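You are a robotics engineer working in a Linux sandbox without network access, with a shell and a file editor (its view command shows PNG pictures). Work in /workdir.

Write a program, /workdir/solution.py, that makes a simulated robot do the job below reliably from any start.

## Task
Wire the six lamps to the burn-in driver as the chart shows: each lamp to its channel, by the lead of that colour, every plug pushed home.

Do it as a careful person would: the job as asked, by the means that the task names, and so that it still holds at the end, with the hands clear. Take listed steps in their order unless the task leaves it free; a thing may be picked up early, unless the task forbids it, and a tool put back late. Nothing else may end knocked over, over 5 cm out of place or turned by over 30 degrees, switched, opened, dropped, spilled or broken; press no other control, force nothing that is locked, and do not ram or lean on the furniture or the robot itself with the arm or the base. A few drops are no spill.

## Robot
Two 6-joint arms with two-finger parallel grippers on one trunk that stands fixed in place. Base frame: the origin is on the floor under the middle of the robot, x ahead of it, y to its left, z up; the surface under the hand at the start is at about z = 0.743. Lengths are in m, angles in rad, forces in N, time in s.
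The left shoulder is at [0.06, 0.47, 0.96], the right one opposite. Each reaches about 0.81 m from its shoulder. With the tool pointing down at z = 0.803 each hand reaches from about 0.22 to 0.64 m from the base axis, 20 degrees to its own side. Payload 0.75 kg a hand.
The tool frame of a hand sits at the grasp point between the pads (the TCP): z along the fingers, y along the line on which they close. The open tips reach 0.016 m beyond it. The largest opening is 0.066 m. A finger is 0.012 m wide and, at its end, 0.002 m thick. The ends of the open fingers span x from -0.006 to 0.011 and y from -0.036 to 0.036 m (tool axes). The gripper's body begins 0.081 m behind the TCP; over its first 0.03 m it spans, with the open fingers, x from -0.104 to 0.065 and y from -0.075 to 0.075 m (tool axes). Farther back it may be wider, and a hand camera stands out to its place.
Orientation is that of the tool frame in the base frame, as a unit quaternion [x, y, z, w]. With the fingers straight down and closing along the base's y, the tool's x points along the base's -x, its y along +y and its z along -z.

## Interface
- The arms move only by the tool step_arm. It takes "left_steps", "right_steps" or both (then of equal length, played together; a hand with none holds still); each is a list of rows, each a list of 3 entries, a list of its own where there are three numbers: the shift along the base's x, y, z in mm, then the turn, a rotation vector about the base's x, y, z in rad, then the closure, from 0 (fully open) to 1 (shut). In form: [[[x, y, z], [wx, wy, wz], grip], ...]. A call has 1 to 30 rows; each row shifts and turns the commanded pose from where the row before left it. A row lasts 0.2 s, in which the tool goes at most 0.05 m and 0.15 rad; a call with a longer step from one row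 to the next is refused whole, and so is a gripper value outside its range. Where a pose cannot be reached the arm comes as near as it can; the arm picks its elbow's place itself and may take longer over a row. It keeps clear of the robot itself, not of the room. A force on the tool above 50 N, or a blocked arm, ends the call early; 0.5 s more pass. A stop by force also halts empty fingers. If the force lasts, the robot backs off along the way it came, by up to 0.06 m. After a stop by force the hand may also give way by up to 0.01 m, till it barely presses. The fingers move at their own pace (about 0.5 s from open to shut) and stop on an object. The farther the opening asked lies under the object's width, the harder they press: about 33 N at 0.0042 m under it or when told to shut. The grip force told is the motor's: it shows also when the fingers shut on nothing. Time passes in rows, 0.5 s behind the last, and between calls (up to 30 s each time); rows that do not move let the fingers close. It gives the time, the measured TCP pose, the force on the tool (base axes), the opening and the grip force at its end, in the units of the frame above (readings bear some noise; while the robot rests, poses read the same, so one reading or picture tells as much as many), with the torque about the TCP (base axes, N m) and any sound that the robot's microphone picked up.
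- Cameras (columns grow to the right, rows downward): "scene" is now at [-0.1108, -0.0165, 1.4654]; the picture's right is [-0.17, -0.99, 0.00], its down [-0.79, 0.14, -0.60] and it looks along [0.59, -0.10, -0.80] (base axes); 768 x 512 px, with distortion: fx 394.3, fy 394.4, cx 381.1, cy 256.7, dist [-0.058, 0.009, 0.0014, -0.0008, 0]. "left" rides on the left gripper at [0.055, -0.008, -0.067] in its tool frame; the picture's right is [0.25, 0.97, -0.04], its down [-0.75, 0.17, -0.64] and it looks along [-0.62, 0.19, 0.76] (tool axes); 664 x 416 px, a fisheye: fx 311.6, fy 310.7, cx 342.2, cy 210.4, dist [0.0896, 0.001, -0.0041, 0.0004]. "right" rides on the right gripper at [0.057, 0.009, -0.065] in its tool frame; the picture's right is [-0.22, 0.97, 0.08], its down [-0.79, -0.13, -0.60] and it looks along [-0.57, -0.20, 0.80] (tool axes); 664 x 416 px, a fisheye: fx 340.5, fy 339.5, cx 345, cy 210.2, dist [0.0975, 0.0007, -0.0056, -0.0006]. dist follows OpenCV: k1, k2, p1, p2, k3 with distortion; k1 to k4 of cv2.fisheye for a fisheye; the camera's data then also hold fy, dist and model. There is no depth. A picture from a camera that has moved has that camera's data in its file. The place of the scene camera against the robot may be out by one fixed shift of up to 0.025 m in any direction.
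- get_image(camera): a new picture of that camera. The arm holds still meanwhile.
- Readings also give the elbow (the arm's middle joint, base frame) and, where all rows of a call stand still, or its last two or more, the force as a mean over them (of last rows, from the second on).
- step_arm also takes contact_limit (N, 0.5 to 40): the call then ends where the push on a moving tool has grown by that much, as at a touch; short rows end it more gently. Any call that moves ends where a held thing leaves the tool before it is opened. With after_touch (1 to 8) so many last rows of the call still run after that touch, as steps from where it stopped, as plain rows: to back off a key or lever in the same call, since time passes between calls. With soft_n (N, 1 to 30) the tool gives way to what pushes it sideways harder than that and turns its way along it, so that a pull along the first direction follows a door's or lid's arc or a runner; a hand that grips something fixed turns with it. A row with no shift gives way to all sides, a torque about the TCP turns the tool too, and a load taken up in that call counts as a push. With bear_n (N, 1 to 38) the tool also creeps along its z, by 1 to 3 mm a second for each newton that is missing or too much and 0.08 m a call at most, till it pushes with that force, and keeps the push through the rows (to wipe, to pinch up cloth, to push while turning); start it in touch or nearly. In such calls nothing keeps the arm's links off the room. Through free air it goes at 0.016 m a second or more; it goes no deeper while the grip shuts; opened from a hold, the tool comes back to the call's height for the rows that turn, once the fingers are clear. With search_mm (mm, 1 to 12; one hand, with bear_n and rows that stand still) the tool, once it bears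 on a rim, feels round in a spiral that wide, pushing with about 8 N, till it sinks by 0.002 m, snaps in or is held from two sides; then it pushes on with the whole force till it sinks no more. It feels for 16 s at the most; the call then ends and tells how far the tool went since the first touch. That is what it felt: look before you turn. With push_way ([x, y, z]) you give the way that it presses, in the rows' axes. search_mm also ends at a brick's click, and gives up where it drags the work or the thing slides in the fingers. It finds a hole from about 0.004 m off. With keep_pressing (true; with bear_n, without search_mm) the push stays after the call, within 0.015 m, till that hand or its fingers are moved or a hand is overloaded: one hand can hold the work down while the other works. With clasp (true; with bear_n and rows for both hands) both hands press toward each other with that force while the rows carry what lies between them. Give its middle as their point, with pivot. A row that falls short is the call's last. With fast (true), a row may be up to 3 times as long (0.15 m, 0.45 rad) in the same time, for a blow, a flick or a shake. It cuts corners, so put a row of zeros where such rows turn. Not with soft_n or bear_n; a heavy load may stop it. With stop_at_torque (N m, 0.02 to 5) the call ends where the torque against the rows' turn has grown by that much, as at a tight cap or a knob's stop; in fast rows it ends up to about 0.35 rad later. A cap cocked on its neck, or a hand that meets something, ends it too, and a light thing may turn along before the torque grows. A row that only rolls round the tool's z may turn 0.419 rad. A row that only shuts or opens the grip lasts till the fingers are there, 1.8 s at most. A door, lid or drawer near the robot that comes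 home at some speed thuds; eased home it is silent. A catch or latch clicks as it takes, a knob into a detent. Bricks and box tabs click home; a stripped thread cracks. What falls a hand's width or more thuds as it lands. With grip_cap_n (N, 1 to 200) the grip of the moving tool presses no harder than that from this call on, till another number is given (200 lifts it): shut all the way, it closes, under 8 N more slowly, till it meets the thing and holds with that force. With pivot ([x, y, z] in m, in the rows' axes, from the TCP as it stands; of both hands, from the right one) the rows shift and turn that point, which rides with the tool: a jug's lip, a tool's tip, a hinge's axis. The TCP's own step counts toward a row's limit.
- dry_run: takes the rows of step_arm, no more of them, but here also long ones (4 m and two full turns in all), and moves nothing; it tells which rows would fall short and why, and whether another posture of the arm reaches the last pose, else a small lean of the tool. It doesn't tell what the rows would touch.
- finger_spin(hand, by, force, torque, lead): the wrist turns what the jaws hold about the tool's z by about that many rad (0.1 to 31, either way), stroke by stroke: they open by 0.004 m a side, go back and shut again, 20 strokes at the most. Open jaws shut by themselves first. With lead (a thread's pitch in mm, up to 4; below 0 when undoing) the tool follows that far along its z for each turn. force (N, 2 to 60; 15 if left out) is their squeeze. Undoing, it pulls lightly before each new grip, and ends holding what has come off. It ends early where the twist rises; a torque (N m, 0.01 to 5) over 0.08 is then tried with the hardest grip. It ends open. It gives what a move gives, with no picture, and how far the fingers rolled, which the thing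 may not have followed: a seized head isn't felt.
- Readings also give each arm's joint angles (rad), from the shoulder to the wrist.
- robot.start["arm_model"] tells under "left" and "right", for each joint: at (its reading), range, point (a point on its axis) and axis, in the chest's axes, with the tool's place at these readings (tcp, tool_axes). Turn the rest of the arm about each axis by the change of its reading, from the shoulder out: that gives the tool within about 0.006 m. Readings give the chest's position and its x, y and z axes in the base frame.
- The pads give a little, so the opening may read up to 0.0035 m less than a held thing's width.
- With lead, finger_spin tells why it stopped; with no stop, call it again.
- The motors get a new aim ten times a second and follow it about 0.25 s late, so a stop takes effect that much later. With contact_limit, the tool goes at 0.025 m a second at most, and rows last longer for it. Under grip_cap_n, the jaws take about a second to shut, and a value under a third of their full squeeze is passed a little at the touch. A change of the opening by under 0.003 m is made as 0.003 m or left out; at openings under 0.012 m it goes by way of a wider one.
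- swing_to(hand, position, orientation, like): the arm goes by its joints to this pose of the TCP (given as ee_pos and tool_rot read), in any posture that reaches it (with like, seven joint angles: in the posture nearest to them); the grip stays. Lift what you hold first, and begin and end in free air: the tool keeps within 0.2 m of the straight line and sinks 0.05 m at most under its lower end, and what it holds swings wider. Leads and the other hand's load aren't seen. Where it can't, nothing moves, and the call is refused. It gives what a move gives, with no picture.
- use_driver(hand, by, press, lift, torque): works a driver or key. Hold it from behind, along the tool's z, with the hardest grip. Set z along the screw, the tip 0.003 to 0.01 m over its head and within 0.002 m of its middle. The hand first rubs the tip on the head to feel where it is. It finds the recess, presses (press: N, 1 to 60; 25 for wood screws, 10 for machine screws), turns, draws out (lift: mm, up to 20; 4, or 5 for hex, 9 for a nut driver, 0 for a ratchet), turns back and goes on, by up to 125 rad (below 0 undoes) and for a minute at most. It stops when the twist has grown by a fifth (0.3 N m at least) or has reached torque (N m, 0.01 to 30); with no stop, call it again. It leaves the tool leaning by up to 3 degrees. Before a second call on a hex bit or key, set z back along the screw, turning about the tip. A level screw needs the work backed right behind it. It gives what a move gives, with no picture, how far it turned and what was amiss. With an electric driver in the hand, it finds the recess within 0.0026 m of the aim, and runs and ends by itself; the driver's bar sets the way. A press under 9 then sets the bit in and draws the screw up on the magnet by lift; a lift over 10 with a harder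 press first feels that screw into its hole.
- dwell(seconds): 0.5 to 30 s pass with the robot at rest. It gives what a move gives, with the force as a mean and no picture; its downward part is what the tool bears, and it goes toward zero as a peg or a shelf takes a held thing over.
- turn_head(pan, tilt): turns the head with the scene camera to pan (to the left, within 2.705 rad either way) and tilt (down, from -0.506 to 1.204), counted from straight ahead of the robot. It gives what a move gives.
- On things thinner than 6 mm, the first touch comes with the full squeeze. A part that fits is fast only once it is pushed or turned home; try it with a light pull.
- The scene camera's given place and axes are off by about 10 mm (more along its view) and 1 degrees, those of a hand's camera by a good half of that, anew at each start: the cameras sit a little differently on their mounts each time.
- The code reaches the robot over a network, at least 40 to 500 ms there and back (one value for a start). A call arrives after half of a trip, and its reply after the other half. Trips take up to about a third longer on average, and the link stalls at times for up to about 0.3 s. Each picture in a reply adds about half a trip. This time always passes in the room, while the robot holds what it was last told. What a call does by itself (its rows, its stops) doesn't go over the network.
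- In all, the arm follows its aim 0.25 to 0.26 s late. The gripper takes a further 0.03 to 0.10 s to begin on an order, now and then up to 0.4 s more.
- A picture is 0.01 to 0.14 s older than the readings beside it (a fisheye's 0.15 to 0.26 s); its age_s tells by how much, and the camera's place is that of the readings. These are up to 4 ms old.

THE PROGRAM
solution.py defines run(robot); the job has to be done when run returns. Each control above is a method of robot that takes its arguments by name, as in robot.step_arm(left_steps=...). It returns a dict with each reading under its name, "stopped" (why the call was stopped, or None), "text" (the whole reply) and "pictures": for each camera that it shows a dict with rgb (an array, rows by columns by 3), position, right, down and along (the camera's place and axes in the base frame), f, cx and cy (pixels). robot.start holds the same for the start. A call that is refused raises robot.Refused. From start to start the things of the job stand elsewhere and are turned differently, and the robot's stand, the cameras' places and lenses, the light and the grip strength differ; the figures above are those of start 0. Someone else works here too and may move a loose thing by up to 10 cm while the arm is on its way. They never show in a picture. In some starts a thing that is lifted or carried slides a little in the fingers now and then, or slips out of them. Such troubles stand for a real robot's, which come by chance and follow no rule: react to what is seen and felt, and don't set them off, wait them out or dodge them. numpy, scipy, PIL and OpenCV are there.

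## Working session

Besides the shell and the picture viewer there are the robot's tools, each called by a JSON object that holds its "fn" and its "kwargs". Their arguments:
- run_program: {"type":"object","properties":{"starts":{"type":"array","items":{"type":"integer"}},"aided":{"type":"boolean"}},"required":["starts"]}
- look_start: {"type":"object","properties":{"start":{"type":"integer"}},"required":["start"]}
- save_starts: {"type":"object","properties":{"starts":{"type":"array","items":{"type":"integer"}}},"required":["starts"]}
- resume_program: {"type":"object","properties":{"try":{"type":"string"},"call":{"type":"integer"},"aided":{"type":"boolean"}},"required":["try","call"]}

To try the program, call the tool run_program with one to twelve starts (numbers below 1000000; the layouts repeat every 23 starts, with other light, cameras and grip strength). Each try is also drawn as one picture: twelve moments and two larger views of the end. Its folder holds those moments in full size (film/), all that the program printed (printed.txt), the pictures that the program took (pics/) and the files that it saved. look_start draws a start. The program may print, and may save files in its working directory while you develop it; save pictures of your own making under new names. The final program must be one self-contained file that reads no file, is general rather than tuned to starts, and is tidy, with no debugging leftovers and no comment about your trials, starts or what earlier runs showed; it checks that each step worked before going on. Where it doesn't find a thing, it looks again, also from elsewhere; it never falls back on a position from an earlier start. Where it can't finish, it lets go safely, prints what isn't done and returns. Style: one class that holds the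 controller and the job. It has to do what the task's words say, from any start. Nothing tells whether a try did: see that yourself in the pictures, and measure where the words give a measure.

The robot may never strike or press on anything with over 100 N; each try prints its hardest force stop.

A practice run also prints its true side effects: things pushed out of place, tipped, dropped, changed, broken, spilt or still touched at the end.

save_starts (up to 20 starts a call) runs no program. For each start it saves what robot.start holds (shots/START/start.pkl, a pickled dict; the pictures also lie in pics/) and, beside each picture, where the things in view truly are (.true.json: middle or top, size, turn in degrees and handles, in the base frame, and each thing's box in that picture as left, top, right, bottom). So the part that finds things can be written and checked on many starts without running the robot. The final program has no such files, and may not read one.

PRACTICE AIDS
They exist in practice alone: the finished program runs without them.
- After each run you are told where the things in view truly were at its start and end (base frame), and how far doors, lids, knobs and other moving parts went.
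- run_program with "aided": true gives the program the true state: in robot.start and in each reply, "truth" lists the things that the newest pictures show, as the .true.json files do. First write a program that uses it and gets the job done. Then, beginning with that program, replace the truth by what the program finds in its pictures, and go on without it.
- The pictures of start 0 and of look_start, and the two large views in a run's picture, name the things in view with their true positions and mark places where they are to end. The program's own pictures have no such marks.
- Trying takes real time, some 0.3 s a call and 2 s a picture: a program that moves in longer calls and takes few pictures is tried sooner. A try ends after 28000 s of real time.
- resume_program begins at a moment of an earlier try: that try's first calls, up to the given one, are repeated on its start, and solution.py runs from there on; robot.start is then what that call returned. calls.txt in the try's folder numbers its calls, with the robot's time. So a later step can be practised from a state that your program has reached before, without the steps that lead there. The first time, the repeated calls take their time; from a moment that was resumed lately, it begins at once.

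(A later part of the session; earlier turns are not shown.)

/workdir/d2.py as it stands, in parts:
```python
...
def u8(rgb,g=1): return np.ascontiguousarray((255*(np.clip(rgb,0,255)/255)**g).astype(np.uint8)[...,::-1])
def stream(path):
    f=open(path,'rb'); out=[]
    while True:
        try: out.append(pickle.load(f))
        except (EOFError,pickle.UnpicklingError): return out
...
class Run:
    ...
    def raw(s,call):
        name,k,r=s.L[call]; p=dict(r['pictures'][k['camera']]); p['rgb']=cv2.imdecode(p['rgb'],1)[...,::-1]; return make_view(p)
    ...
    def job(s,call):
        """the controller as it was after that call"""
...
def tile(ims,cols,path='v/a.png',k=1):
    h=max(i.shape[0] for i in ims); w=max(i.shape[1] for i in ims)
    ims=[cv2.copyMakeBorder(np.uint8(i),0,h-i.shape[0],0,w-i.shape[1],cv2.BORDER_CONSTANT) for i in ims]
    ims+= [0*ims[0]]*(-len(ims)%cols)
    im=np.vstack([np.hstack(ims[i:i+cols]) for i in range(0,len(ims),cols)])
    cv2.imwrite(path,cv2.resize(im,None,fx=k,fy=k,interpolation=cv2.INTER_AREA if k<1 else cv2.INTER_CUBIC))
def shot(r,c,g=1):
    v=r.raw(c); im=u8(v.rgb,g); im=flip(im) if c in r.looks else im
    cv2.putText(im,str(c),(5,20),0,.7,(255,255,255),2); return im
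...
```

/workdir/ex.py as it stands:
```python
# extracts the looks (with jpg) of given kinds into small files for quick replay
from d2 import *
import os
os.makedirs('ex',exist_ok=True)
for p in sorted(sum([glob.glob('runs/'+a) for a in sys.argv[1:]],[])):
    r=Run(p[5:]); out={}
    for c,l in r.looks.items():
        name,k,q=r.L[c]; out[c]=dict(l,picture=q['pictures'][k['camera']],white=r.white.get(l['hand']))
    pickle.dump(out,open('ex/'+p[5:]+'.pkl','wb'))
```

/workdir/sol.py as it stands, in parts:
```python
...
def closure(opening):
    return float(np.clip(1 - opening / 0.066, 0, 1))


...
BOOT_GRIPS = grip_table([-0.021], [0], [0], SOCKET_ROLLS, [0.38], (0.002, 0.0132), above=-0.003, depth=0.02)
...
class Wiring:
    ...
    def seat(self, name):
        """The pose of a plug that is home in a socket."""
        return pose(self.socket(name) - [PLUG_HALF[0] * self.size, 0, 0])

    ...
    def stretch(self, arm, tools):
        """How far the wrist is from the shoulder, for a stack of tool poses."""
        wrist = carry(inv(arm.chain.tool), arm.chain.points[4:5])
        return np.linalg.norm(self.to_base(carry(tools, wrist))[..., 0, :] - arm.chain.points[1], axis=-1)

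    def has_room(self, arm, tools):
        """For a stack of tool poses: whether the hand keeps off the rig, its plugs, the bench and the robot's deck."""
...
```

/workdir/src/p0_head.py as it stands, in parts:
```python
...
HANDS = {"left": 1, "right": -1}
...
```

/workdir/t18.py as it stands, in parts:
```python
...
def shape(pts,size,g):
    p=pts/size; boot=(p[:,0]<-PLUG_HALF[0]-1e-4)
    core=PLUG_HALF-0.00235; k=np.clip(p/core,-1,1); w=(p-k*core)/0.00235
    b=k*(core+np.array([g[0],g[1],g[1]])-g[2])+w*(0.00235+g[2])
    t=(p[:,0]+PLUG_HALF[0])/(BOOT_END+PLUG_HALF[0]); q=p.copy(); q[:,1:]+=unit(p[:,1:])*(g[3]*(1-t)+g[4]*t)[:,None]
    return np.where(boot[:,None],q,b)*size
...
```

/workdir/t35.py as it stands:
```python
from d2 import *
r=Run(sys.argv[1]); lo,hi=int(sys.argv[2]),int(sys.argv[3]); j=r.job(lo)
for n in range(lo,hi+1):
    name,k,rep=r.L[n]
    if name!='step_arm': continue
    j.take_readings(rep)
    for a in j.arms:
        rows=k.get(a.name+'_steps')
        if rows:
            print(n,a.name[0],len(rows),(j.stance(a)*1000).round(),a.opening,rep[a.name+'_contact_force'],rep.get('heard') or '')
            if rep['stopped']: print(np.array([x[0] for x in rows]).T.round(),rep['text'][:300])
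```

```bash
cd /workdir && export OMP_NUM_THREADS=1 OPENBLAS_NUM_THREADS=1 && python3 ex.py '020_*' && python3 lg.py 020_start77 020_start82 | cut -c1-260
```

```text
== 020_start77
11 mount 0.94
21 sightings [True, True, True, True, True]
29 mount 0.91
39 sightings [True, True, True, True, True]
52 l red N a0.194 c-1.71 t0.5 (-54,266,-1177)>(-221,420) s2.2
80 r white N a0.121 c-1.62 t0.5 (-53,-147,1103)>(-294,-167) s2.2
107 l white 6 a0.0 c-0.37 t0.5 (-105,-10,1295) s10.8 pin[-0.6,-0.4,0.3]r-0.2/0.523 0.8/10 1.6/23 2.7/30 3.8/39 6.8/30* seat8.1/42 i6:1.0[-0.3,-0.0]
148 l blue 3 a0.0 c0.43 t0.5 (-167,-22,-1470) s10.8 pin[0.1,-0.4,-1.4]r-0.0/0.476 0.4/22 1.0/23 3.1/20 4.3/36 7.0/36* seat8.3/26 i3:1.0[-0.2,-0.2]
190 l green 1 a0.0 c0.42 t0.5 (-160,-65,1925) s10.8 pin[0.3,-0.1,0.2]r-0.0/0.435 1.9/15 2.4/23 3.5/22 5.0/35 7.2/35 9.0/40* seat9.1/32 i1:1.0[-0.4,-0.2]
235 l green N a0.073 c0.25 t0.5 (-77,-6,1186)>(-233,0) s2.9
263 l yellow 5 a0.0 c0.53 t0.5 (-189,138,-1827) s10.8 pin[-0.5,0.1,1.2]r-0.0/0.525 0.6/26 1.4/22 2.9/28 4.0/26 5.1/36 8.6/42* seat8.6/26 i5:1.0[-0.3,-0.1]
306 l yellow N a0.0 c-1.05 t0.5 (-69,162,-1008)>(-175,132) s11.2
332 l red A a0.0 c0.14 t0.52 (-109,253,-714) s10.8 pin[0.2,0.0,-0.9]r-0.0/0.369 1.2/19 2.1/23 3.9/15 4.6/30 6.5/34 8.8/39* seat8.9/37 iA:1.0[-0.4,-0.2]
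375 l blue B a0.0 c0.86 t0.5 (-215,-27,-1386) s10.8 pin[-0.3,-0.3,-0.2]r-0.0/0.366 1.1/15 3.0/17 3.9/28 5.6/34 7.8/27* seat8.4/32 iB:1.0[-0.6,-0.2]
417 l yellow N a0.057 c-1.25 t0.5 (-61,178,-100)>(-197,84) s2.5
445 l red 2 a0.0 c0.88 t0.57 (-155,258,-575) s10.8 pin[-0.9,-0.9,0.2]r-0.0/0.429 0.1/18 1.4/25 2.4/27 3.8/28 5.5/31 8.0/38* seat8.1/33 i2:1.0[-0.4,-0.1]
488 l yellow C a0.0 c0.63 t0.5 (-221,115,-3831) s10.8 pin[-0.1,-0.1,-0.7]r-0.0/0.384 1.3/19 2.9/26 3.7/26 4.8/30 8.5/30* seat8.9/37 iC:1.0[-0.4,-0.2]
532 r orange N a0.034 c2.28 t0.5 (-226,-95,1407)>(-294,-119) blk1.0 FAILED
551 l orange N a0.0 c2.27 t0.59 (-241,-47,1415)>(-262,-131) s11.2
577 r orange F a0.0 c0.32 t0.54 (-269,-114,-85) blk1.0 FAILED
596 l orange 4 a0.0 c0.19 t0.57 (-232,-66,982) s10.8 held0.68/0.85[-4.5,4.8,852.9]0.0108 i4:0.17[-0.0,0.0] FAILED
625 l white N a0.041 c2.69 t0.5 (-206,21,1746)>(-233,-179) s2.2 635:STOP FAILED 640:STOP 644:STOP 646:STOP 648:STOP
652 l green D a0.0 c1.33 t0.5 (-202,234,-1593) MISS1 refit0.0/-0.0 FAILED
672 l white N a0.0 c2.02 t0.5 (-170,-12,1431)>(-235,-121) MISS1 s10.8
699 r white E a0.0 c0.19 t0.5 (-244,-96,1873) MISS2 s10.8 pin[-0.9,0.9,-0.6]r0.3/0.526 0.4/28 1.8/34 2.9/18 4.4/36 7.3/22* seat7.3/39 iE:0.95[-1.0,-0.1]
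741 l orange 4 a0.0 c2.81 t0.95 (-263,-49,43) MISS2 s10.8 held0.74/0.8[-7.8,3.7,378.9]0.0108 held0.74/0.8[-8.0,4.0,374.7]0.0108 pin[-0.2,-0.6,-0.6]r-0.0/0.492 0.2/16 0.6/24 2.2/21 3.9/24 7.7/29* seat8.1/41 i4:1.0[-0.7,-0.1]
783 l orange N a0.0 c1.9 t0.5 (-151,-152,-1101)>(-175,-203) MISS1 s10.8
809 r orange F a0.0 c0.11 t0.52 (-163,-210,-1059) MISS1 s10.8 pin[0.1,0.1,-0.4]r0.0/0.521 1.2/29 1.8/33 3.2/34 4.0/27 6.4/40 8.6/28* seat8.6/33 iF:1.0[-0.3,-0.2]
868 l green N a0.057 c0.76 t0.5 (-145,95,464)>(-197,72) MISS10 FAILED
905 l green N a0.089 c0.76 t0.5 (-177,89,54)>(-233,-59) MISS10 s0.0 FAILED
930 l green N a0.113 c0.7 t0.51 (-201,100,-40)>(-245,-59) s0.0 FAILED
956 l green N a0.145 c0.97 t0.5 (-230,93,342)>(-269,60) s2.5
984 l green N a0.098 c3.29 t0.51 (-207,71,318)>(-245,-59) s0.0 FAILED
1010 l green N a0.13 c3.04 t0.51 (-234,65,230)>(-221,-83) s0.0 FAILED
1036 l green N a0.162 c3.46 t0.5 (-264,64,-135)>(-197,132) s1.4
1064 l green D a0.0 c0.92 t1.36 (-98,139,-1911) refit0.6/0.56 blk1.0 refit0.61/0.54 blk1.0 FAILED
1108 l green N a0.041 c1.9 t0.52 (-149,118,-2374)>(-197,36) MISS10 s0.7
1138 l green D a0.0 c0.73 t0.5 (-155,27,-318) s11.2 pin[1.2,-1.0,0.7]r-0.5/0.548 3.7/30 5.1/32 6.8/35 9.6/40 10.8/46* iD:1.0[-0.6,-0.0] i1:1.0[-4.1,-0.2] i1:1.0[-4.0,-0.1] i1:1.0[-4.0,-0.2]
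1336 END ['1'] 11 13
real 2942 cpu 209 MB 277
== 020_start82
11 mount 0.99
21 sightings [True, True, True, True, True]
29 mount 0.94
39 sightings [True, True, True, True, True]
54 r green N a0.034 c-1.44 t0.5 (-56,-194,1121)>(-209,-227) blk1.0 FAILED
74 l white N a0.0 c-1.38 t0.5 (-41,-87,1172)>(-163,-11) s11.1
101 l green N a0.0 c-1.47 t0.5 (-37,-157,-1099)>(-187,-227) FAILED
128 l green N a0.0 c-1.71 t0.74 (-39,-152,-1375)>(-179,-224) s11.1
158 r green D a0.0 c-0.65 t0.5 (-95,-165,1226) s11.1 pin[0.9,1.3,-0.0]r0.1/0.522 3.3/24 4.9/13 5.8/32 9.1/17 11.2/43* seat11.2/41 iD:1.0[-0.1,-0.1]
201 l red A a0.0 c-0.64 t0.5 (-83,197,-1761) s11.1 pin[-1.0,0.9,-0.2]r-0.0/0.365 0.8/16 1.5/18 2.0/25 3.9/16 5.5/33 8.7/33* seat8.7/36 iA:1.0[-0.6,-0.1]
245 r white E a0.0 c-0.31 t0.5 (-102,-60,486) s11.1 pin[0.1,-0.5,0.7]r0.0/0.459 2.0/16 3.6/24 5.3/24 7.8/28 10.0/31* seat10.1/35 iE:0.97[-0.5,-0.1]
288 l yellow 5 a0.0 c-0.02 t0.51 (-111,70,-1573) s11.1 pin[-0.1,-0.6,-0.1]r-0.0/0.522 1.4/20 3.0/32 3.7/26 4.6/28 5.9/33 9.2/29* seat9.3/45 i5:1.0[-0.3,-0.2]
332 l blue B a0.0 c0.53 t0.5 (-212,190,-2133) s11.1 pin[0.1,0.8,0.2]r-0.0/0.362 1.3/16 3.3/23 4.3/25 5.0/32 6.7/36 8.4/35* seat8.9/29 iB:1.0[-0.5,-0.1]
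381 l white 6 a0.0 c0.64 t0.5 (-156,1,846) s11.1 pin[-0.4,0.2,-0.6]r-0.2/0.518 1.4/25 3.0/17 3.7/27 5.9/25 8.8/19* seat8.9/25 i6:1.0[-0.1,-0.1]
425 r orange F a0.0 c0.8 t0.54 (-167,-72,2244) s11.1 held0.83/0.97[1.4,-0.0,631.9]0.0111 pin[-0.4,0.6,-0.2]r0.0/0.403 2.1/14 4.1/22 5.6/29 6.5/36 6.9/34 7.0/47 12.0/32* seat12.1/40 iF:1.0[-0.5,-0.2]
473 l orange 4 a0.0 c1.15 t0.6 (-194,-104,1930) s11.1 pin[-0.7,-0.9,-0.8]r-0.0/0.495 0.5/23 2.2/28 3.4/32 4.1/35 5.7/33 8.5/43* seat8.6/41 i4:1.0[-0.2,-0.1]
518 l blue 3 a0.0 c2.13 t0.5 (-264,208,-1891) s11.1 pin[-0.2,1.6,-1.0]r-0.0/0.468 1.4/16 2.7/25 4.7/13 5.2/27 7.7/31 9.3/46* i3:1.0[-0.0,-0.2]
563 l yellow C a0.0 c2.42 t0.58 (-213,21,-1647) s11.1 pin[0.8,-0.3,-0.7]r-0.0/0.373 2.0/17 3.0/22 4.4/29 5.6/34 8.8/34* seat9.5/35 iC:1.0[-0.3,-0.1]
607 r green N a0.0 c3.13 t0.5 (-188,-174,1660)>(-163,-131) s11.1
635 l green 1 a0.0 c1.3 t0.5 (-153,-117,790) s11.1 pin[-0.4,0.1,-0.8]r-0.0/0.426 0.7/14 2.3/20 3.9/22 5.1/35 7.9/29* seat8.7/31 i1:1.0[-0.3,-0.2] i2:0.2[-7.7,-7.3] i2:0.19[-8.5,-2.9]
812 END ['2'] 2 3
real 1719 cpu 144 MB 270
```

```bash
cd /workdir && python3 lg.py 020_start87 | cut -c1-260; grep "inspect 1" runs/020_start77/out.txt runs/020_start87/out.txt
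```

```text
== 020_start87
11 mount 0.95
21 sightings [True, True, True, True, True]
29 mount 0.97
39 sightings [True, True, True, True, True]
52 l red N a0.266 c-1.78 t0.5 (-69,304,85)>(-318,420) blkinf FAILED
72 l red N a0.298 c-1.73 t0.5 (-86,279,1567)>(-306,420) blkinf FAILED
93 r white N a0.0 c-1.48 t0.5 (-39,-28,-878)>(-154,-107) s12.3 102:REACH
123 l red N a0.0 c-1.31 t0.5 (-56,43,-1690)>(-163,133) s11.2
149 l red N a0.082 c-1.72 t0.56 (-44,143,-909)>(-245,372) MISS1 s2.4
177 r green N a0.0 c-0.84 t0.5 (-72,-168,-1472)>(-175,-179) MISS1 blk1.0 FAILED
196 r green N a0.0 c-0.81 t0.72 (-73,-168,1772)>(-175,-179) MISS1 s12.3
223 r white E a0.0 c-0.14 t0.5 (-95,-53,1829) s11.2 pin[0.5,-0.7,0.0]r0.0/0.424 1.4/13 2.0/22 3.6/20 6.5/19 9.3/26* seat9.4/35 iE:0.98[-0.9,-0.1]
266 l red A a0.0 c0.32 t0.54 (-136,350,620) s11.2 pin[-0.0,-0.2,-0.9]r-0.0/0.4 1.3/17 3.6/23 6.5/19 8.2/34* seat8.3/38 iA:1.0[-0.8,-0.1]
306 r green D a0.0 c0.57 t0.5 (-194,-175,796) s11.2 pin[0.4,0.6,-0.5]r0.0/0.461 3.4/20 5.5/15 7.3/26 10.0/24 11.8/39* seat11.9/34 iD:1.0[-0.3,-0.1]
347 l yellow C a0.0 c0.73 t0.59 (-161,-6,-1230) s11.2 pin[-0.2,0.1,0.2]r-0.0/0.448 1.1/15 2.6/19 4.3/19 6.1/25 8.6/28* seat8.8/34 iC:1.0[-0.5,-0.1]
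388 l blue B a0.0 c0.92 t0.5 (-291,104,-1363) 394:REACH 395:REACH 396:REACH 397:REACH FAILED
414 r green N a0.0 c1.08 t0.5 (-129,-185,510)>(-163,24) s11.2
439 l green 1 a0.0 c-0.13 t0.5 (-163,27,455) s11.2 pin[0.8,-0.4,-0.4]r-0.1/0.516 2.9/23 5.2/23 8.6/29* seat9.8/39 i1:1.0[-0.0,-0.2]
478 r orange F a0.0 c0.85 t0.59 (-191,-92,408) refit0.93/0.49 s11.2 held0.82/0.96[-4.0,9.1,-125.5]0.0112 iF:0.22[-6.4,0.0] FAILED
514 r orange 4 a0.0 c1.26 t0.68 (-220,-189,783) s12.6 FAILED
538 l red 2 a0.0 c1.2 t0.65 (-189,127,-1519) s11.2 pin[-0.1,0.3,-1.2]r-0.2/0.518 1.0/20 2.8/22 4.3/26 7.3/28 9.1/39* seat9.1/28 i2:1.0[-0.2,-0.1]
579 r orange 4 a0.0 c1.1 t0.72 (-166,-237,1477) s11.5 held0.8/1.0[1.5,0.1,241.8]0.0115 i4:0.22[-3.5,0.0] FAILED
610 r orange 4 a0.0 c0.6 t0.54 (-235,-131,347) s11.2 pin[-0.2,-0.7,-0.8]r0.4/0.528 2.3/6 3.8/17 5.6/25 9.2/25* seat10.0/39 i4:0.97[0.7,0.1]
651 r yellow 5 a0.0 c1.17 t0.62 (-186,-22,2001) blk1.0 FAILED
671 r white N a0.0 c1.21 t0.5 (-124,-149,-647)>(-175,-251) s11.2
699 r white 6 a0.0 c0.28 t0.53 (-184,-202,-1859) s11.2 pin[0.5,-0.5,-0.4]r0.1/0.518 3.1/22 4.7/20 6.9/27 11.3/30* seat11.4/35 i6:0.98[-0.2,-0.0]
741 r orange F a0.0 c1.99 t0.64 (-204,-181,-1746) s11.2 pin[0.9,0.8,-1.0]r0.0/0.391 2.6/15 5.4/22 9.6/24* seat9.9/39 iF:1.0[-0.4,-0.2]
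782 r yellow 5 a0.0 c2.02 t0.72 (-186,-5,-1015) s12.3 pin[0.9,0.9,0.3]r0.3/0.516 2.4/21 3.9/14 5.5/33 8.7/30* seat9.6/40 i5:0.99[-0.0,-0.0]
824 l blue N a0.041 c2.26 t0.5 (-230,133,-1199)>(-197,108) s2.4
851 l blue B a0.0 c-0.08 t0.5 (-162,88,-840) s11.2 pin[-0.9,0.1,-1.0]r-0.0/0.424 -0.5/21 2.1/17 6.0/21* seat7.4/34 iB:1.0[-0.4,-0.1]
891 l blue 3 a0.0 c1.47 t0.66 (-293,100,-1459) s11.5 pin[0.6,-0.9,-0.6]r-0.4/0.529 2.5/19 4.8/23 9.4/10* seat9.6/51 i3:1.0[0.1,-0.1]
956 r green D a0.0 c0.1 t0.5 (-36,-203,-17) s5.6 pin[8.0,-0.9,-0.9]r-0.0/0.453 8.3/13 8.4/20 8.4/33 8.6/28 8.6/40 8.6/45 8.7/49 iD:1.0[-1.0,-0.1]
1124 END ['1'] 8 9
real 2585 cpu 226 MB 268
runs/020_start77/out.txt:222 inspect 1 1.0 [-0.4 -0.1 -0.2] True
runs/020_start77/out.txt:1180 inspect 1 1.0 [-4.1 0.2 -0.2] True
runs/020_start77/out.txt:1252 inspect 1 1.0 [-4.0 -0.0 -0.1] True
runs/020_start77/out.txt:1324 inspect 1 1.0 [-4.0 0.2 -0.2] True
runs/020_start87/out.txt:465 inspect 1 1.0 [-0.0 -0.1 -0.2] True
runs/020_start87/out.txt:928 inspect 1 1.0 [-1.2 -0.1 -0.3] True
runs/020_start87/out.txt:979 inspect 1 1.0 [-1.2 -0.2 -0.2] True
runs/020_start87/out.txt:1049 inspect 1 1.0 [-1.2 -0.1 -0.2] True
runs/020_start87/out.txt:1121 inspect 1 1.0 [-1.2 -0.2 -0.2] True
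```

```bash
cd /workdir && export OMP_NUM_THREADS=1 OPENBLAS_NUM_THREADS=1 && grep plugs runs/020_start82/out.txt | cut -c1-120 | sed -n '1,8p;20,30p'; python3 lg.py 018_start59 | grep -i red | cut -c1-200; python3 - <<'E'
from d2 import *
r=Run('020_start87'); j=r.job(1049)
for a in j.arms:
    T=j.seat('1')@BOOT_GRIPS.poses; print(a.name,j.has_room(a,T),j.stretch(a,T)*1000)
del r
r=Run('020_start82')
print([c for c in r.looks if 39<c<56 or 660<c<740])
tile([shot(r,c) for c in (41,43,45,681,683,685)if c in r.looks],2,k=0.8)
E
```

```text
54 plugs r99(-82,201,-1.8) r98(-15,116,-1.9) o99(-196,-100,2.0) o99(-159,-74,2.3) y98(-159,70,-1.6) y98(-110,71,-1.6) g9
74 plugs r99(-81,201,-1.8) r97(-15,116,-1.9) o99(-196,-100,2.0) o98(-159,-73,2.3) y99(-160,69,-1.6) y99(-111,70,-1.6) g9
101 plugs r99(-80,199,-1.8) r98(-13,113,-1.9) o88(-158,-76,2.3) o86(-195,-101,2.0) y98(-158,68,-1.6) y98(-109,68,-1.6) g
128 plugs r99(-82,199,-1.8) r98(-16,114,-1.9) o92(-197,-111,2.0) o76(-159,-75,-0.9) y98(-160,69,-1.6) y98(-111,69,-1.6) 
158 plugs r98(-83,200,-1.8) r98(-16,115,-1.9) o88(-196,-100,2.0) o88(-159,-75,2.3) y99(-160,69,-1.6) y98(-112,70,-1.6) g
201 plugs r98(-83,199,-1.8) r97(-17,115,-1.8) o88(-197,-100,1.9) o88(-160,-74,2.3) y99(-160,69,-1.6) y98(-112,69,-1.6) g
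245 plugs r98(-14,107,-1.9) o88(-197,-100,2.0) o87(-160,-74,2.3) y98(-160,68,-1.6) y97(-111,69,-1.6) g100(-184,-181,1.5)
288 plugs r99(-15,108,-1.9) o99(-197,-100,2.0) o99(-165,-76,2.2) y99(-160,68,-1.6) y98(-111,68,-1.6) g99(-185,-179,1.5) 
752 plugs r82(-19,110,-1.3) missing 0
769 plugs r100(-12,108,-1.9) missing 0
786 plugs r100(-12,108,-1.9) missing 0
159 l red N a0.0 c-0.51 t0.52 (-82,202,-1498)>(-211,132) s11.2
187 l red A a0.0 c-1.03 t0.5 (-22,112,-335) s11.2 pin[1.0,-0.9,0.0]r-0.0/0.339 3.3/16 6.3/22 7.4/27 10.2/33* seat10.6/39 iA:1.0[-1.1,-0.1]
385 l red 2 a0.0 c0.46 t0.59 (-197,129,-1035) s11.2 pin[-0.8,-1.3,0.2]r-0.0/0.449 2.5/20 5.2/25 7.0/30 7.3/35 8.3/45 406:STOP 8.1/3 i2:1.0[-3.2,-0.1] FAILED
523 l red 2 a0.0 c0.9 t0.5 (-36,56,-10) MISS1 s6.1 pin[6.2,0.2,-0.8]r0.0/0.438 6.8/12 8.0/16* seat8.1/22 i2:1.0[-1.3,-0.1]
left [False False False False False] [520.3 486.5 555.9 462.6 584.1]
right [False False False False False] [676.9 719.  635.4 751.4 604.6]
[41, 43, 45, 47, 50, 52, 54, 663, 665, 667, 669, 671, 674, 676, 678, 680, 682, 684, 687, 689, 691, 693, 695, 697, 699, 701, 703, 705, 708, 710, 712, 714, 716, 718, 720, 723, 725, 727, 729, 731, 733, 735, 737, 739]
```

View /workdir/v/a.png

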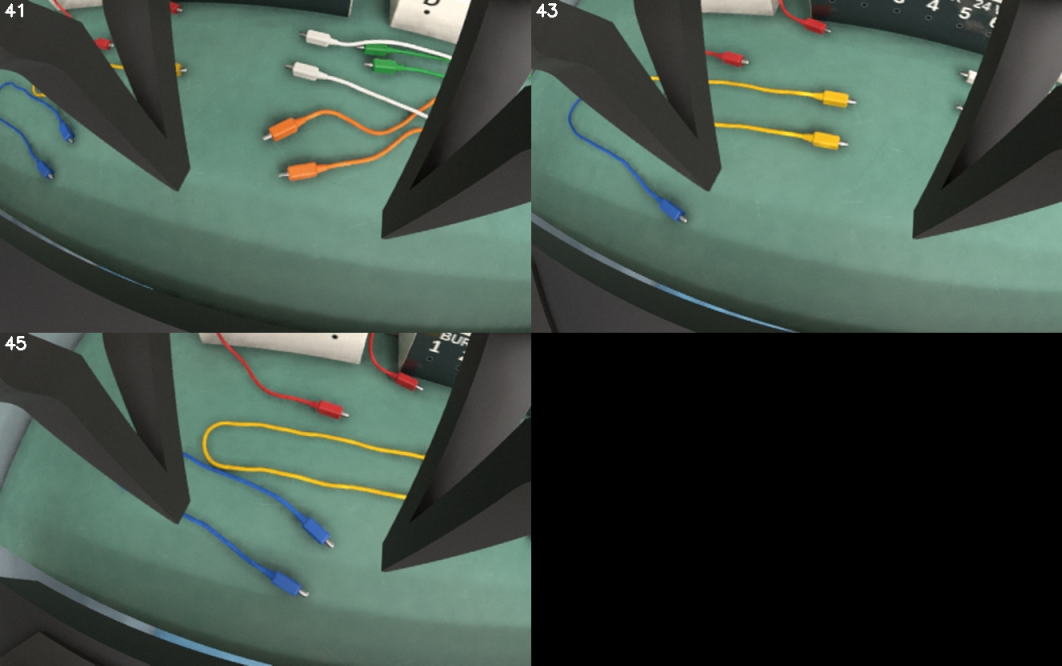

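```bash
cd /workdir && export OMP_NUM_THREADS=1 OPENBLAS_NUM_THREADS=1 && python3 - <<'E'
from d2 import *
r=Run('020_start82')
sc=[i for i,(n,k,q) in enumerate(r.L) if n=='get_image' and k['camera']=='scene'][0]
v=r.raw(sc); im=u8(v.rgb)[150:320,130:402]; im=cv2.resize(im,(664,416),interpolation=cv2.INTER_CUBIC)
print([(c,(l['camera'][:3,3]*1000).round()) for c,l in r.looks.items() if 29<c<40 or 755<c<770])
tile([im]+[shot(r,c) for c in (31,39,758)],2,k=0.9)
E
```

```text
[(31, array([-205.,   24.,  186.])), (33, array([-168.,  135.,  141.])), (35, array([-155.,  -82.,  110.])), (37, array([-212.,   15.,  118.])), (39, array([-247.,   22.,  152.])), (756, array([-204., -262.,  217.])), (758, array([-208., -354.,  223.])), (761, array([-195.,  351.,  207.])), (763, array([-191.,  236.,  210.])), (765, array([-193.,  117.,  209.])), (767, array([-193.,    4.,  208.])), (769, array([-193., -114.,  207.]))]
```

View /workdir/v/a.png

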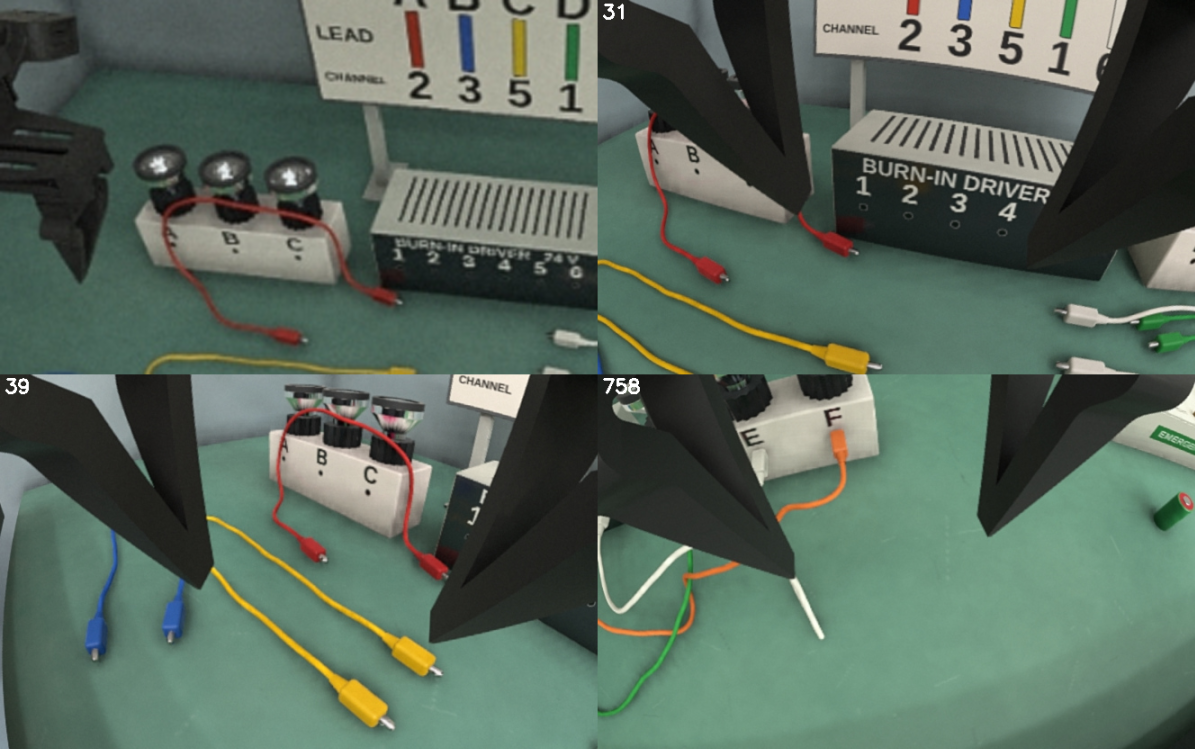

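```bash
cd /workdir && export OMP_NUM_THREADS=1 OPENBLAS_NUM_THREADS=1 && python3 t35.py 020_start77 626 656 | grep -v "^left_\|^clock\|^ *\[" ; python3 - <<'E'
from d2 import *
r=Run('020_start77')
cs=[c for c in r.looks if 626<c<660]; print(cs)
a=[shot(r,c) for c in (cs[1],cs[2],cs[4],cs[6])]
tile(a,2,k=0.75)
im=cv2.imread('v/a.png'); j=cv2.imread('runs/020_start77/job0625.jpg')
cv2.imwrite('v/a.png',np.vstack([j[:330,:im.shape[1]],im]))
E
```

```text
626 r 16 [-327. -565.  280.  -66.   14.    6.] 0.0659 [10.6, 4.3, 3.5] 
627 l 26 [-207.   25.   50. 1748.   -0.  288.] 0.0169 [2.6, -1.7, 5.8] 
629 l 6 [-208.   19.   25. 1746.    4.  251.] 0.0169 [2.4, -2.9, 4.2] 
631 l 6 [-206.   17.    3. 1742.   -0.  250.] 0.0169 [-9.7, 11.3, 5.9] 
632 l 4 [-206.   17.    3. 1741.   -1.  249.] 0.0169 [-9.3, 10.4, 13.9] 
633 l 3 [-206.   17.    3. 1741.   -2.  250.] 0.0169 [-11.0, 12.5, 8.9] 
634 l 2 [-207.   16.    3. 1742.    0.  249.] 0.0022 [-3.6, 3.4, 9.1] 
635 l 26 [-166. -115.   48.  689.   67.  310.] 0.0022 [13.5, -14.3, -2.2] 
636 l 2 [-166. -115.   48.  689.   67.  310.] 0.013 [9.3, -8.6, -3.1] 
637 l 5 [-167. -113.   64.  688.   76.  309.] 0.0184 [0.4, 6.7, -11.0] 
638 l 2 [-167. -114.   67.  687.   70.  307.] 0.0256 [8.1, -5.3, -6.0] 
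639 l 5 [-164. -114.   82.  687.   75.  317.] 0.0256 [-0.1, 6.7, -9.6] 
640 l 15 [-178.  -91.  141.  177.   78. -237.] 0.0256 [18.9, -14.6, -0.7] 
642 l 12 [-241.   33.  173.   -1.   -7. -337.] 0.0259 [28.2, -10.5, -11.4] 
644 l 13 [-239.  139.  175.  -31.  -52. -308.] 0.0256 [4.1, 3.6, -10.1] 
646 l 14 [-230.  177.  170.  -60.  -75. -280.] 0.0256 [2.7, -2.8, -10.0] 
648 l 9 [-224.  180.  184.  -90.  -80. -195.] 0.0245 [1.0, -1.3, -10.6] 
649 r 17 [-248. -359.  163.    0.  -10. -374.] 0.0659 [3.8, 2.6, 5.9] 
651 r 12 [-249. -214.  164.   -9.   -9. -361.] 0.0659 [-18.0, -24.7, -4.4] 
653 r 16 [-327. -567.  282.  -73.   13.    9.] 0.0659 [11.2, 5.3, 4.2] 
654 l 24 [ -210.   236.    57. -1584.   -20.   538.] 0.0227 [2.9, 0.0, 7.6] 
656 l 2 [ -210.   236.    57. -1583.   -20.   538.] 0.0227 [3.3, 0.5, 6.8] 
[628, 630, 641, 643, 645, 647, 650, 652, 655]
```

View /workdir/v/a.png

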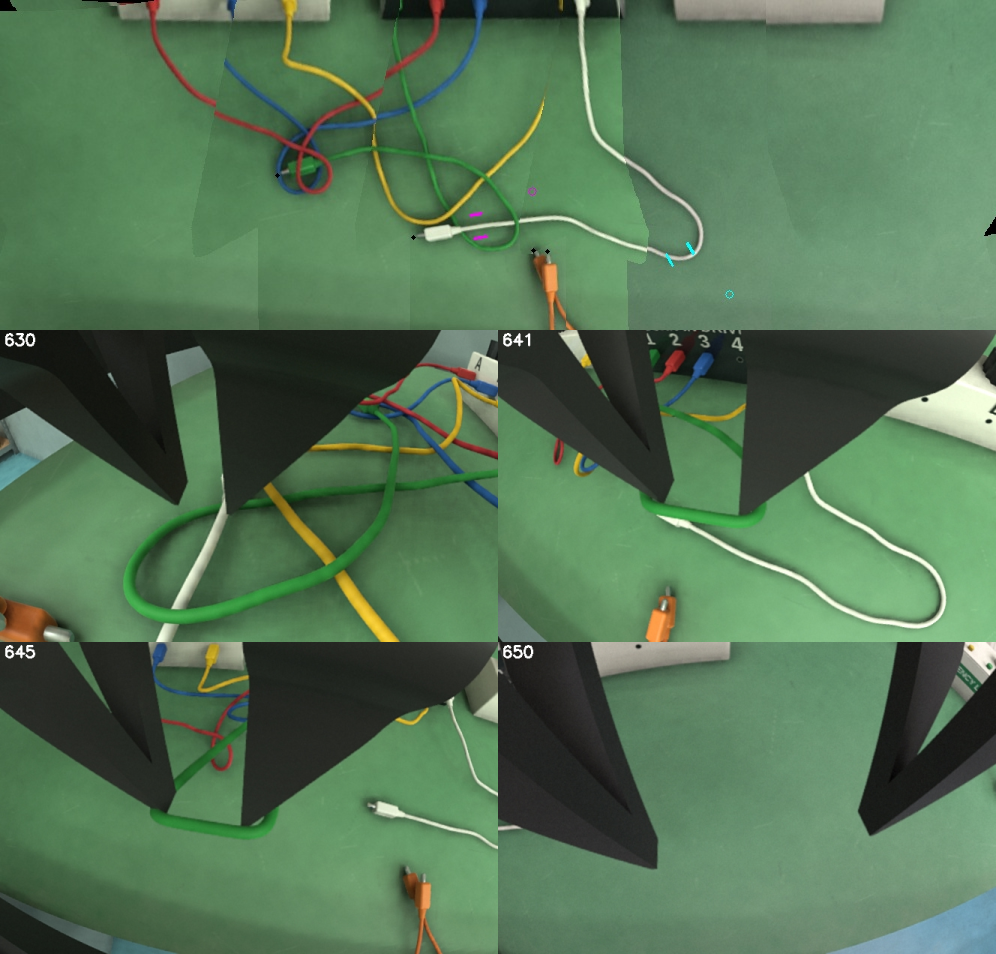

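```bash
cd /workdir && export OMP_NUM_THREADS=1 OPENBLAS_NUM_THREADS=1 && cp -r src src_020 && cat > t65.py <<'E'
# hand shift and opening at every wide opening of let_go
from d2 import *
from multiprocessing import Pool
def one(p):
    L=stream(p+'/rec.pkl'); out=[]; prev=None
    for n,(name,k,q) in enumerate(L):
        if name=='step_arm':
            for h in HANDS:
                rows=k.get(h+'_steps')
                if rows and len(rows)==2 and abs(rows[0][2]-closure(0.055))<1e-6 and not np.any(rows[0][0]):
                    out.append((p[5:],n,q[h+'_opening']*1000,1000*np.linalg.norm(np.array(q[h+'_ee_pos'])-prev[h+'_ee_pos'])))
        if 'left_ee_pos' in q: prev=q
    return out
if __name__=='__main__':
    o=sum(Pool(2).map(one,sorted(glob.glob('runs/020_*')+glob.glob('runs/018_*'))),[])
    a=np.array([x[2:] for x in o]); print(len(a),np.percentile(a,[1,5,50,95,99],axis=0))
    for x in o:
        if x[2]<54 or x[3]>1.5: print(x)
E
python3 t65.py; python3 lg.py -f 020_start76 020_start78 020_start79 020_start80 020_start81 | cut -c1-230
```

```text
275 [[54.1  0. ]
 [54.6  0.1]
 [55.   0.8]
 [55.4  2.8]
 [55.5  3.9]]
('018_start58', 121, 54.9, np.float64(1.5165750888103022))
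('018_start58', 478, 54.9, np.float64(1.8814887722226787))
('018_start59', 71, 54.699999999999996, np.float64(1.5132745950421063))
('018_start59', 631, 55.1, np.float64(1.643167672515439))
('018_start59', 739, 55.4, np.float64(2.796426290821853))
('018_start59', 796, 54.699999999999996, np.float64(2.156385865284786))
('018_start60', 681, 55.300000000000004, np.float64(2.9495762407505666))
('018_start67', 258, 54.9, np.float64(2.0928449536456113))
('018_start67', 287, 55.300000000000004, np.float64(4.119465984809157))
('018_start67', 722, 54.6, np.float64(1.7262676501631486))
('018_start67', 753, 54.9, np.float64(1.7720045146669061))
('018_start67', 805, 54.9, np.float64(1.6155494421403793))
('018_start67', 883, 54.9, np.float64(1.7549928774784715))
('018_start67', 991, 55.300000000000004, np.float64(1.584297951775485))
('018_start67', 1067, 54.9, np.float64(1.5427248620540948))
('018_start69', 334, 55.0, np.float64(2.1118712081942204))
('018_start69', 358, 55.0, np.float64(2.044504830026128))
('018_start69', 647, 55.0, np.float64(1.539480431834057))
('018_start69', 672, 54.800000000000004, np.float64(1.5329709716755417))
('018_start69', 785, 55.0, np.float64(2.860069929215029))
('018_start70', 561, 54.9, np.float64(1.7578395831247284))
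('018_start70', 589, 55.199999999999996, np.float64(2.3000000000000003))
('018_start70', 686, 52.6, np.float64(16.667933285203652))
('018_start71', 549, 53.400000000000006, np.float64(7.297944916207582))
('018_start71', 808, 55.0, np.float64(2.049390153191857))
('018_start71', 977, 55.0, np.float64(1.754992877478421))
('018_start72', 67, 54.9, np.float64(2.846049894151497))
('018_start72', 379, 55.4, np.float64(1.951922129594291))
('018_start73', 809, 54.699999999999996, np.float64(2.3216373532488164))
('018_start75', 67, 55.1, np.float64(2.8530685235374578))
('018_start75', 536, 55.1, np.float64(2.156385865284786))
('020_start76', 483, 55.4, np.float64(3.3256578296632076))
('020_start77', 93, 55.4, np.float64(2.0248456731316935))
('020_start77', 537, 54.699999999999996, np.float64(3.6331804249169504))
('020_start77', 582, 54.699999999999996, np.float64(1.5524174696260566))
('020_start77', 638, 25.6, np.float64(2.9966648127542728))
('020_start77', 685, 54.699999999999996, np.float64(2.17485631709316))
('020_start77', 942, 55.1, np.float64(2.0808652046684974))
('020_start77', 1050, 54.699999999999996, np.float64(2.1999999999999797))
('020_start78', 635, 55.199999999999996, np.float64(3.8091993909481547))
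('020_start78', 814, 54.9, np.float64(1.565247584249801))
('020_start78', 846, 55.199999999999996, np.float64(2.1656407827707915))
('020_start78', 904, 54.6, np.float64(1.6155494421404026))
('020_start78', 1057, 55.199999999999996, np.float64(3.488552708502476))
('020_start79', 690, 54.9, np.float64(1.6881943016134344))
('020_start80', 565, 55.199999999999996, np.float64(1.8681541692269812))
('020_start80', 688, 54.699999999999996, np.float64(1.6431676725155575))
('020_start80', 716, 55.5, np.float64(2.751363298439486))
('020_start81', 94, 54.6, np.float64(1.8547236990991953))
('020_start81', 150, 55.199999999999996, np.float64(2.349468024894152))
('020_start81', 337, 55.199999999999996, np.float64(1.734935157289753))
('020_start83', 95, 55.4, np.float64(1.8055470085267553))
('020_start83', 328, 55.0, np.float64(1.8493242008906543))
('020_start84', 390, 54.800000000000004, np.float64(2.204540768504872))
('020_start84', 527, 55.4, np.float64(1.5684387141357734))
('020_start85', 66, 55.4, np.float64(1.5748015748023931))
('020_start85', 675, 55.300000000000004, np.float64(1.939071942966557))
('020_start85', 729, 54.699999999999996, np.float64(1.8275666882497346))
('020_start85', 856, 55.0, np.float64(2.0904544960367173))
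('020_start85', 1046, 55.300000000000004, np.float64(3.0232432915661036))
('020_start86', 468, 55.4, np.float64(1.5748015748024287))
('020_start86', 499, 55.0, np.float64(2.195449840010016))
('020_start86', 594, 55.0, np.float64(1.9442222095222643))
('020_start86', 771, 55.0, np.float64(2.435159132377162))
('020_start86', 825, 55.0, np.float64(1.5524174696259727))
('020_start87', 58, 55.300000000000004, np.float64(2.0322401432900974))
('020_start87', 108, 54.9, np.float64(1.7029386365926937))
('020_start87', 657, 55.300000000000004, np.float64(2.780287754891608))
('020_start87', 684, 55.300000000000004, np.float64(1.6401219466856407))
== 020_start76
220 r green D a0.0 c0.4 t0.5 (-149,-40,1951) s11.2 pin[-2.1,-1.2,-0.3]r0.0/0.437 -0.0/13 2.1/17 2.3/28 2.4/28 2.5/34 2.8/34 2.9/43 245:STOP 2.3/5 AGAIN[2.3,-3.6,1.4] pin[0.3,1.4,0.2]r0.0/0.438 3.1/14 4.6/17 5.8/24 6.9/33 7.4/32 10
475 l green 1 a0.0 c0.57 t0.5 (-214,-29,1083) FAILED
497 l green 1 a0.0 c1.23 t0.69 (-214,-28,917) FAILED
662 l green 1 a0.0 c0.66 t0.5 (-257,-15,603) s11.0 pin[0.3,-1.4,-0.9]r-0.3/0.522 2.7/20 3.2/28 3.7/25 6.3/25 8.5/40 10.9/49* 684:STOP i1:1.0[-0.1,-0.1]
716 END [] 2 3
real 1691 cpu 119 MB 219
== 020_start78
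84 r white E a0.0 c-0.38 t0.5 (-99,-64,1048) blk1.0 FAILED
151 r white E a0.0 c-0.19 t0.5 (-110,-128,1763) blk1.0 FAILED
352 r green D a0.0 c0.8 t0.5 (-176,-11,1819) s15.3 FAILED
378 l green 1 a0.0 c1.06 t0.68 (-133,78,1279) blk1.0 FAILED
651 r green D a0.0 c0.22 t0.5 (-241,-41,2157) s17.1 FAILED
678 r green D a0.0 c1.75 t0.78 (-241,-41,2160) s16.8 FAILED
780 l green N a0.034 c2.68 t0.5 (-231,62,1786)>(-294,-59) blk1.0 FAILED
804 l green N a0.0 c2.7 t0.56 (-230,87,-2054)>(-286,-19) refit0.86/0.53flip s0.0 FAILED
862 r green D a0.0 c0.64 t0.5 (-265,-77,3370) blk1.0 FAILED
887 r green D a0.0 c2.23 t0.8 (-265,-77,3372) s12.9 iD:0.19[-8.7,-6.1] FAILED
922 r green D a0.0 c0.3 t0.5 (-232,-127,2313) blk1.0 FAILED
945 r green D a0.0 c1.74 t0.78 (-232,-127,2317) blk1.0 FAILED
1043 r green D a0.0 c0.1 t0.5 (-35,-198,-25) s7.2 pin[8.2,2.2,0.1]r0.01/0.554 8.7/11 8.8/25 8.8/17 8.9/26 9.0/28 9.1/42 1054:STOP 8.9/3 iD:0.93[-1.4,-0.1]
1124 END [] 12 5
real 2753 cpu 189 MB 224
== 020_start79
509 l blue B a0.0 c2.85 t0.93 (-203,136,-999) refit0.79/0.65 refit0.71/0.6 blk1.0 FAILED
531 l blue N a0.0 c2.69 t0.53 (-214,183,-1271)>(-263,176) refit0.62/0.0 blk1.0 FAILED
551 l blue N a0.0 c3.42 t0.64 (-205,138,-4040)>(-271,144) refit0.61/0.04 blk1.0 FAILED
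572 l blue 3 a0.0 c1.62 t0.61 (-211,177,-1177) refit0.68/0.56 blk1.0 FAILED
592 l blue B a0.0 c2.54 t0.76 (-211,179,-1276) refit0.69/0.0 blk1.0 FAILED
612 l blue B a0.0 c3.98 t1.0 (-212,181,-1262) refit0.64/-0.02 refit0.5/0.01 FAILED
662 l blue 3 a0.0 c0.41 t0.5 (-223,274,-1345) blk0.6 FAILED
682 l blue B a0.0 c1.32 t0.68 (-223,274,-1362) blk0.9 FAILED
704 l blue 3 a0.0 c1.47 t0.72 (-219,254,-1595) blk0.9 FAILED
724 l blue B a0.0 c1.93 t0.81 (-219,254,-1587) blk1.0 FAILED
744 l blue 3 a0.0 c1.81 t0.79 (-221,255,-1421) refit0.82/0.64 refit0.81/0.64 s0.0 FAILED
837 l blue 3 a0.0 c3.3 t1.37 (-199,134,-1262) s11.7 held0.84/0.99[-7.3,3.7,132.5]0.0126 i3:0.21[0.0,0.0] FAILED
979 END [] 12 5
real 1939 cpu 161 MB 217
== 020_start80
119 r white E a0.0 c-0.94 t0.5 (-65,-153,509) s12.3 pin[-0.7,0.4,-0.8]r0.0/0.439 -0.5/24 1.6/15 2.7/23 3.6/33 7.2/34* seat7.4/37 iE:0.99[-1.2,-0.1] FAILED
251 r orange F a0.0 c0.55 t0.5 (-271,-149,1346) 256:REACH 257:REACH 258:REACH 259:REACH FAILED
366 r green D a0.0 c0.39 t0.5 (-145,-106,1829) s12.2 AGAIN[1.1,2.0,-0.4] pin[0.1,-0.1,0.7]r0.0/0.479 2.2/11 2.7/25 4.3/17 6.7/26 9.9/21 11.6/31* seat11.8/37 iD:1.0[-0.3,-0.1]
461 l yellow 5 a0.0 c0.72 t0.5 (-128,176,-1581) blk1.0 FAILED
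580 l blue B a0.0 c0.86 t0.56 (-280,7,-1890) 586:REACH 587:REACH 588:REACH 589:REACH FAILED
606 l yellow 5 a0.0 c0.91 t0.5 (-202,224,2135) s17.0 FAILED
630 r orange 4 a0.0 c1.65 t0.64 (-268,-146,1420) s12.2 AGAIN[-0.9,1.5,2.2] pin[-0.3,0.2,-1.0]r0.4/0.522 1.0/9 1.1/21 3.1/18 5.1/34 9.0/37* seat9.2/41 i4:1.0[-0.0,-0.0]
677 l blue B a0.0 c2.27 t0.87 (-278,8,-2013) 682:REACH 683:REACH 684:REACH 685:REACH FAILED
771 l yellow 5 a0.0 c1.48 t0.52 (-196,201,-3572) refit0.93/0.45 s12.2 AGAIN[0.7,-1.7,3.9] pin[-1.2,1.0,-0.8]r-0.5/0.531 2.5/23 3.7/18 6.1/26 7.8/25 8.1/30 9.2/31 10.1/45 10.2/41 804:STOP 10.4/2 i5:0.88[-0.8,-0.0]
835 END [] 6 4
real 1915 cpu 144 MB 219
== 020_start81
54 l green N a0.0 c-1.47 t0.5 (-28,-24,695)>(-169,-67) FAILED
280 l yellow C a0.0 c0.46 t0.5 (-155,183,-2430) blk0.6 FAILED
303 l blue 3 a0.0 c0.64 t0.5 (-149,-15,-1497) blk1.0 FAILED
325 l yellow 5 a0.0 c0.8 t0.5 (-249,102,-1684) 331:REACH 332:REACH 333:REACH 334:REACH FAILED
396 l blue 3 a0.0 c0.84 t0.5 (-215,100,-1210) s3.1 FAILED
421 l blue B a0.0 c1.63 t0.68 (-149,-15,-1519) blk1.0 FAILED
443 l yellow 5 a0.0 c1.86 t0.68 (-155,184,-2440) blk0.4 s12.0 AGAIN[0.5,-0.1,3.8] AGAIN[0.5,1.0,2.2] AGAIN[0.5,-0.9,2.8] pin[0.3,-0.9,1.6]r-0.3/0.528 1.6/12 4.8/22 8.0/18 10.1/29* seat10.6/39 i5:1.0[-0.2,-0.1]
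552 l red A a0.0 c1.35 t0.76 (-173,73,-1614) blk1.0 FAILED
574 r green D a0.0 c1.25 t0.6 (-192,-20,678) FAILED
601 l blue B a0.0 c0.47 t0.5 (-233,-2,-2256) blk1.0 FAILED
664 r white 6 a0.0 c1.28 t0.82 (-175,-65,1016) blk1.0 FAILED
686 l blue 3 a0.0 c1.95 t0.68 (-233,-2,-2253) blk1.0 FAILED
823 l red A a0.0 c0.73 t0.52 (-205,137,-2352) blk1.0 FAILED
976 l red A a0.0 c1.91 t0.78 (-204,132,-2481) blk0.7 blk0.8 FAILED
1032 l red A a0.0 c0.61 t0.65 (-187,198,1469) s0.0 FAILED
1058 l red A a0.0 c1.82 t0.83 (-181,199,1452) s0.0 FAILED
1084 l red A a0.0 c2.27 t0.99 (-193,213,1636) s8.4 FAILED
1110 l red N a0.098 c3.75 t0.58 (-130,157,-3229)>(-137,216) blk1.0 FAILED
1134 l red A a0.0 c3.79 t1.19 (-186,205,1561) s0.0 FAILED
1189 l red A a0.0 c0.19 t0.57 (-179,272,1352) s2.5 FAILED
1271 END [] 19 7
real 2764 cpu 251 MB 225
```

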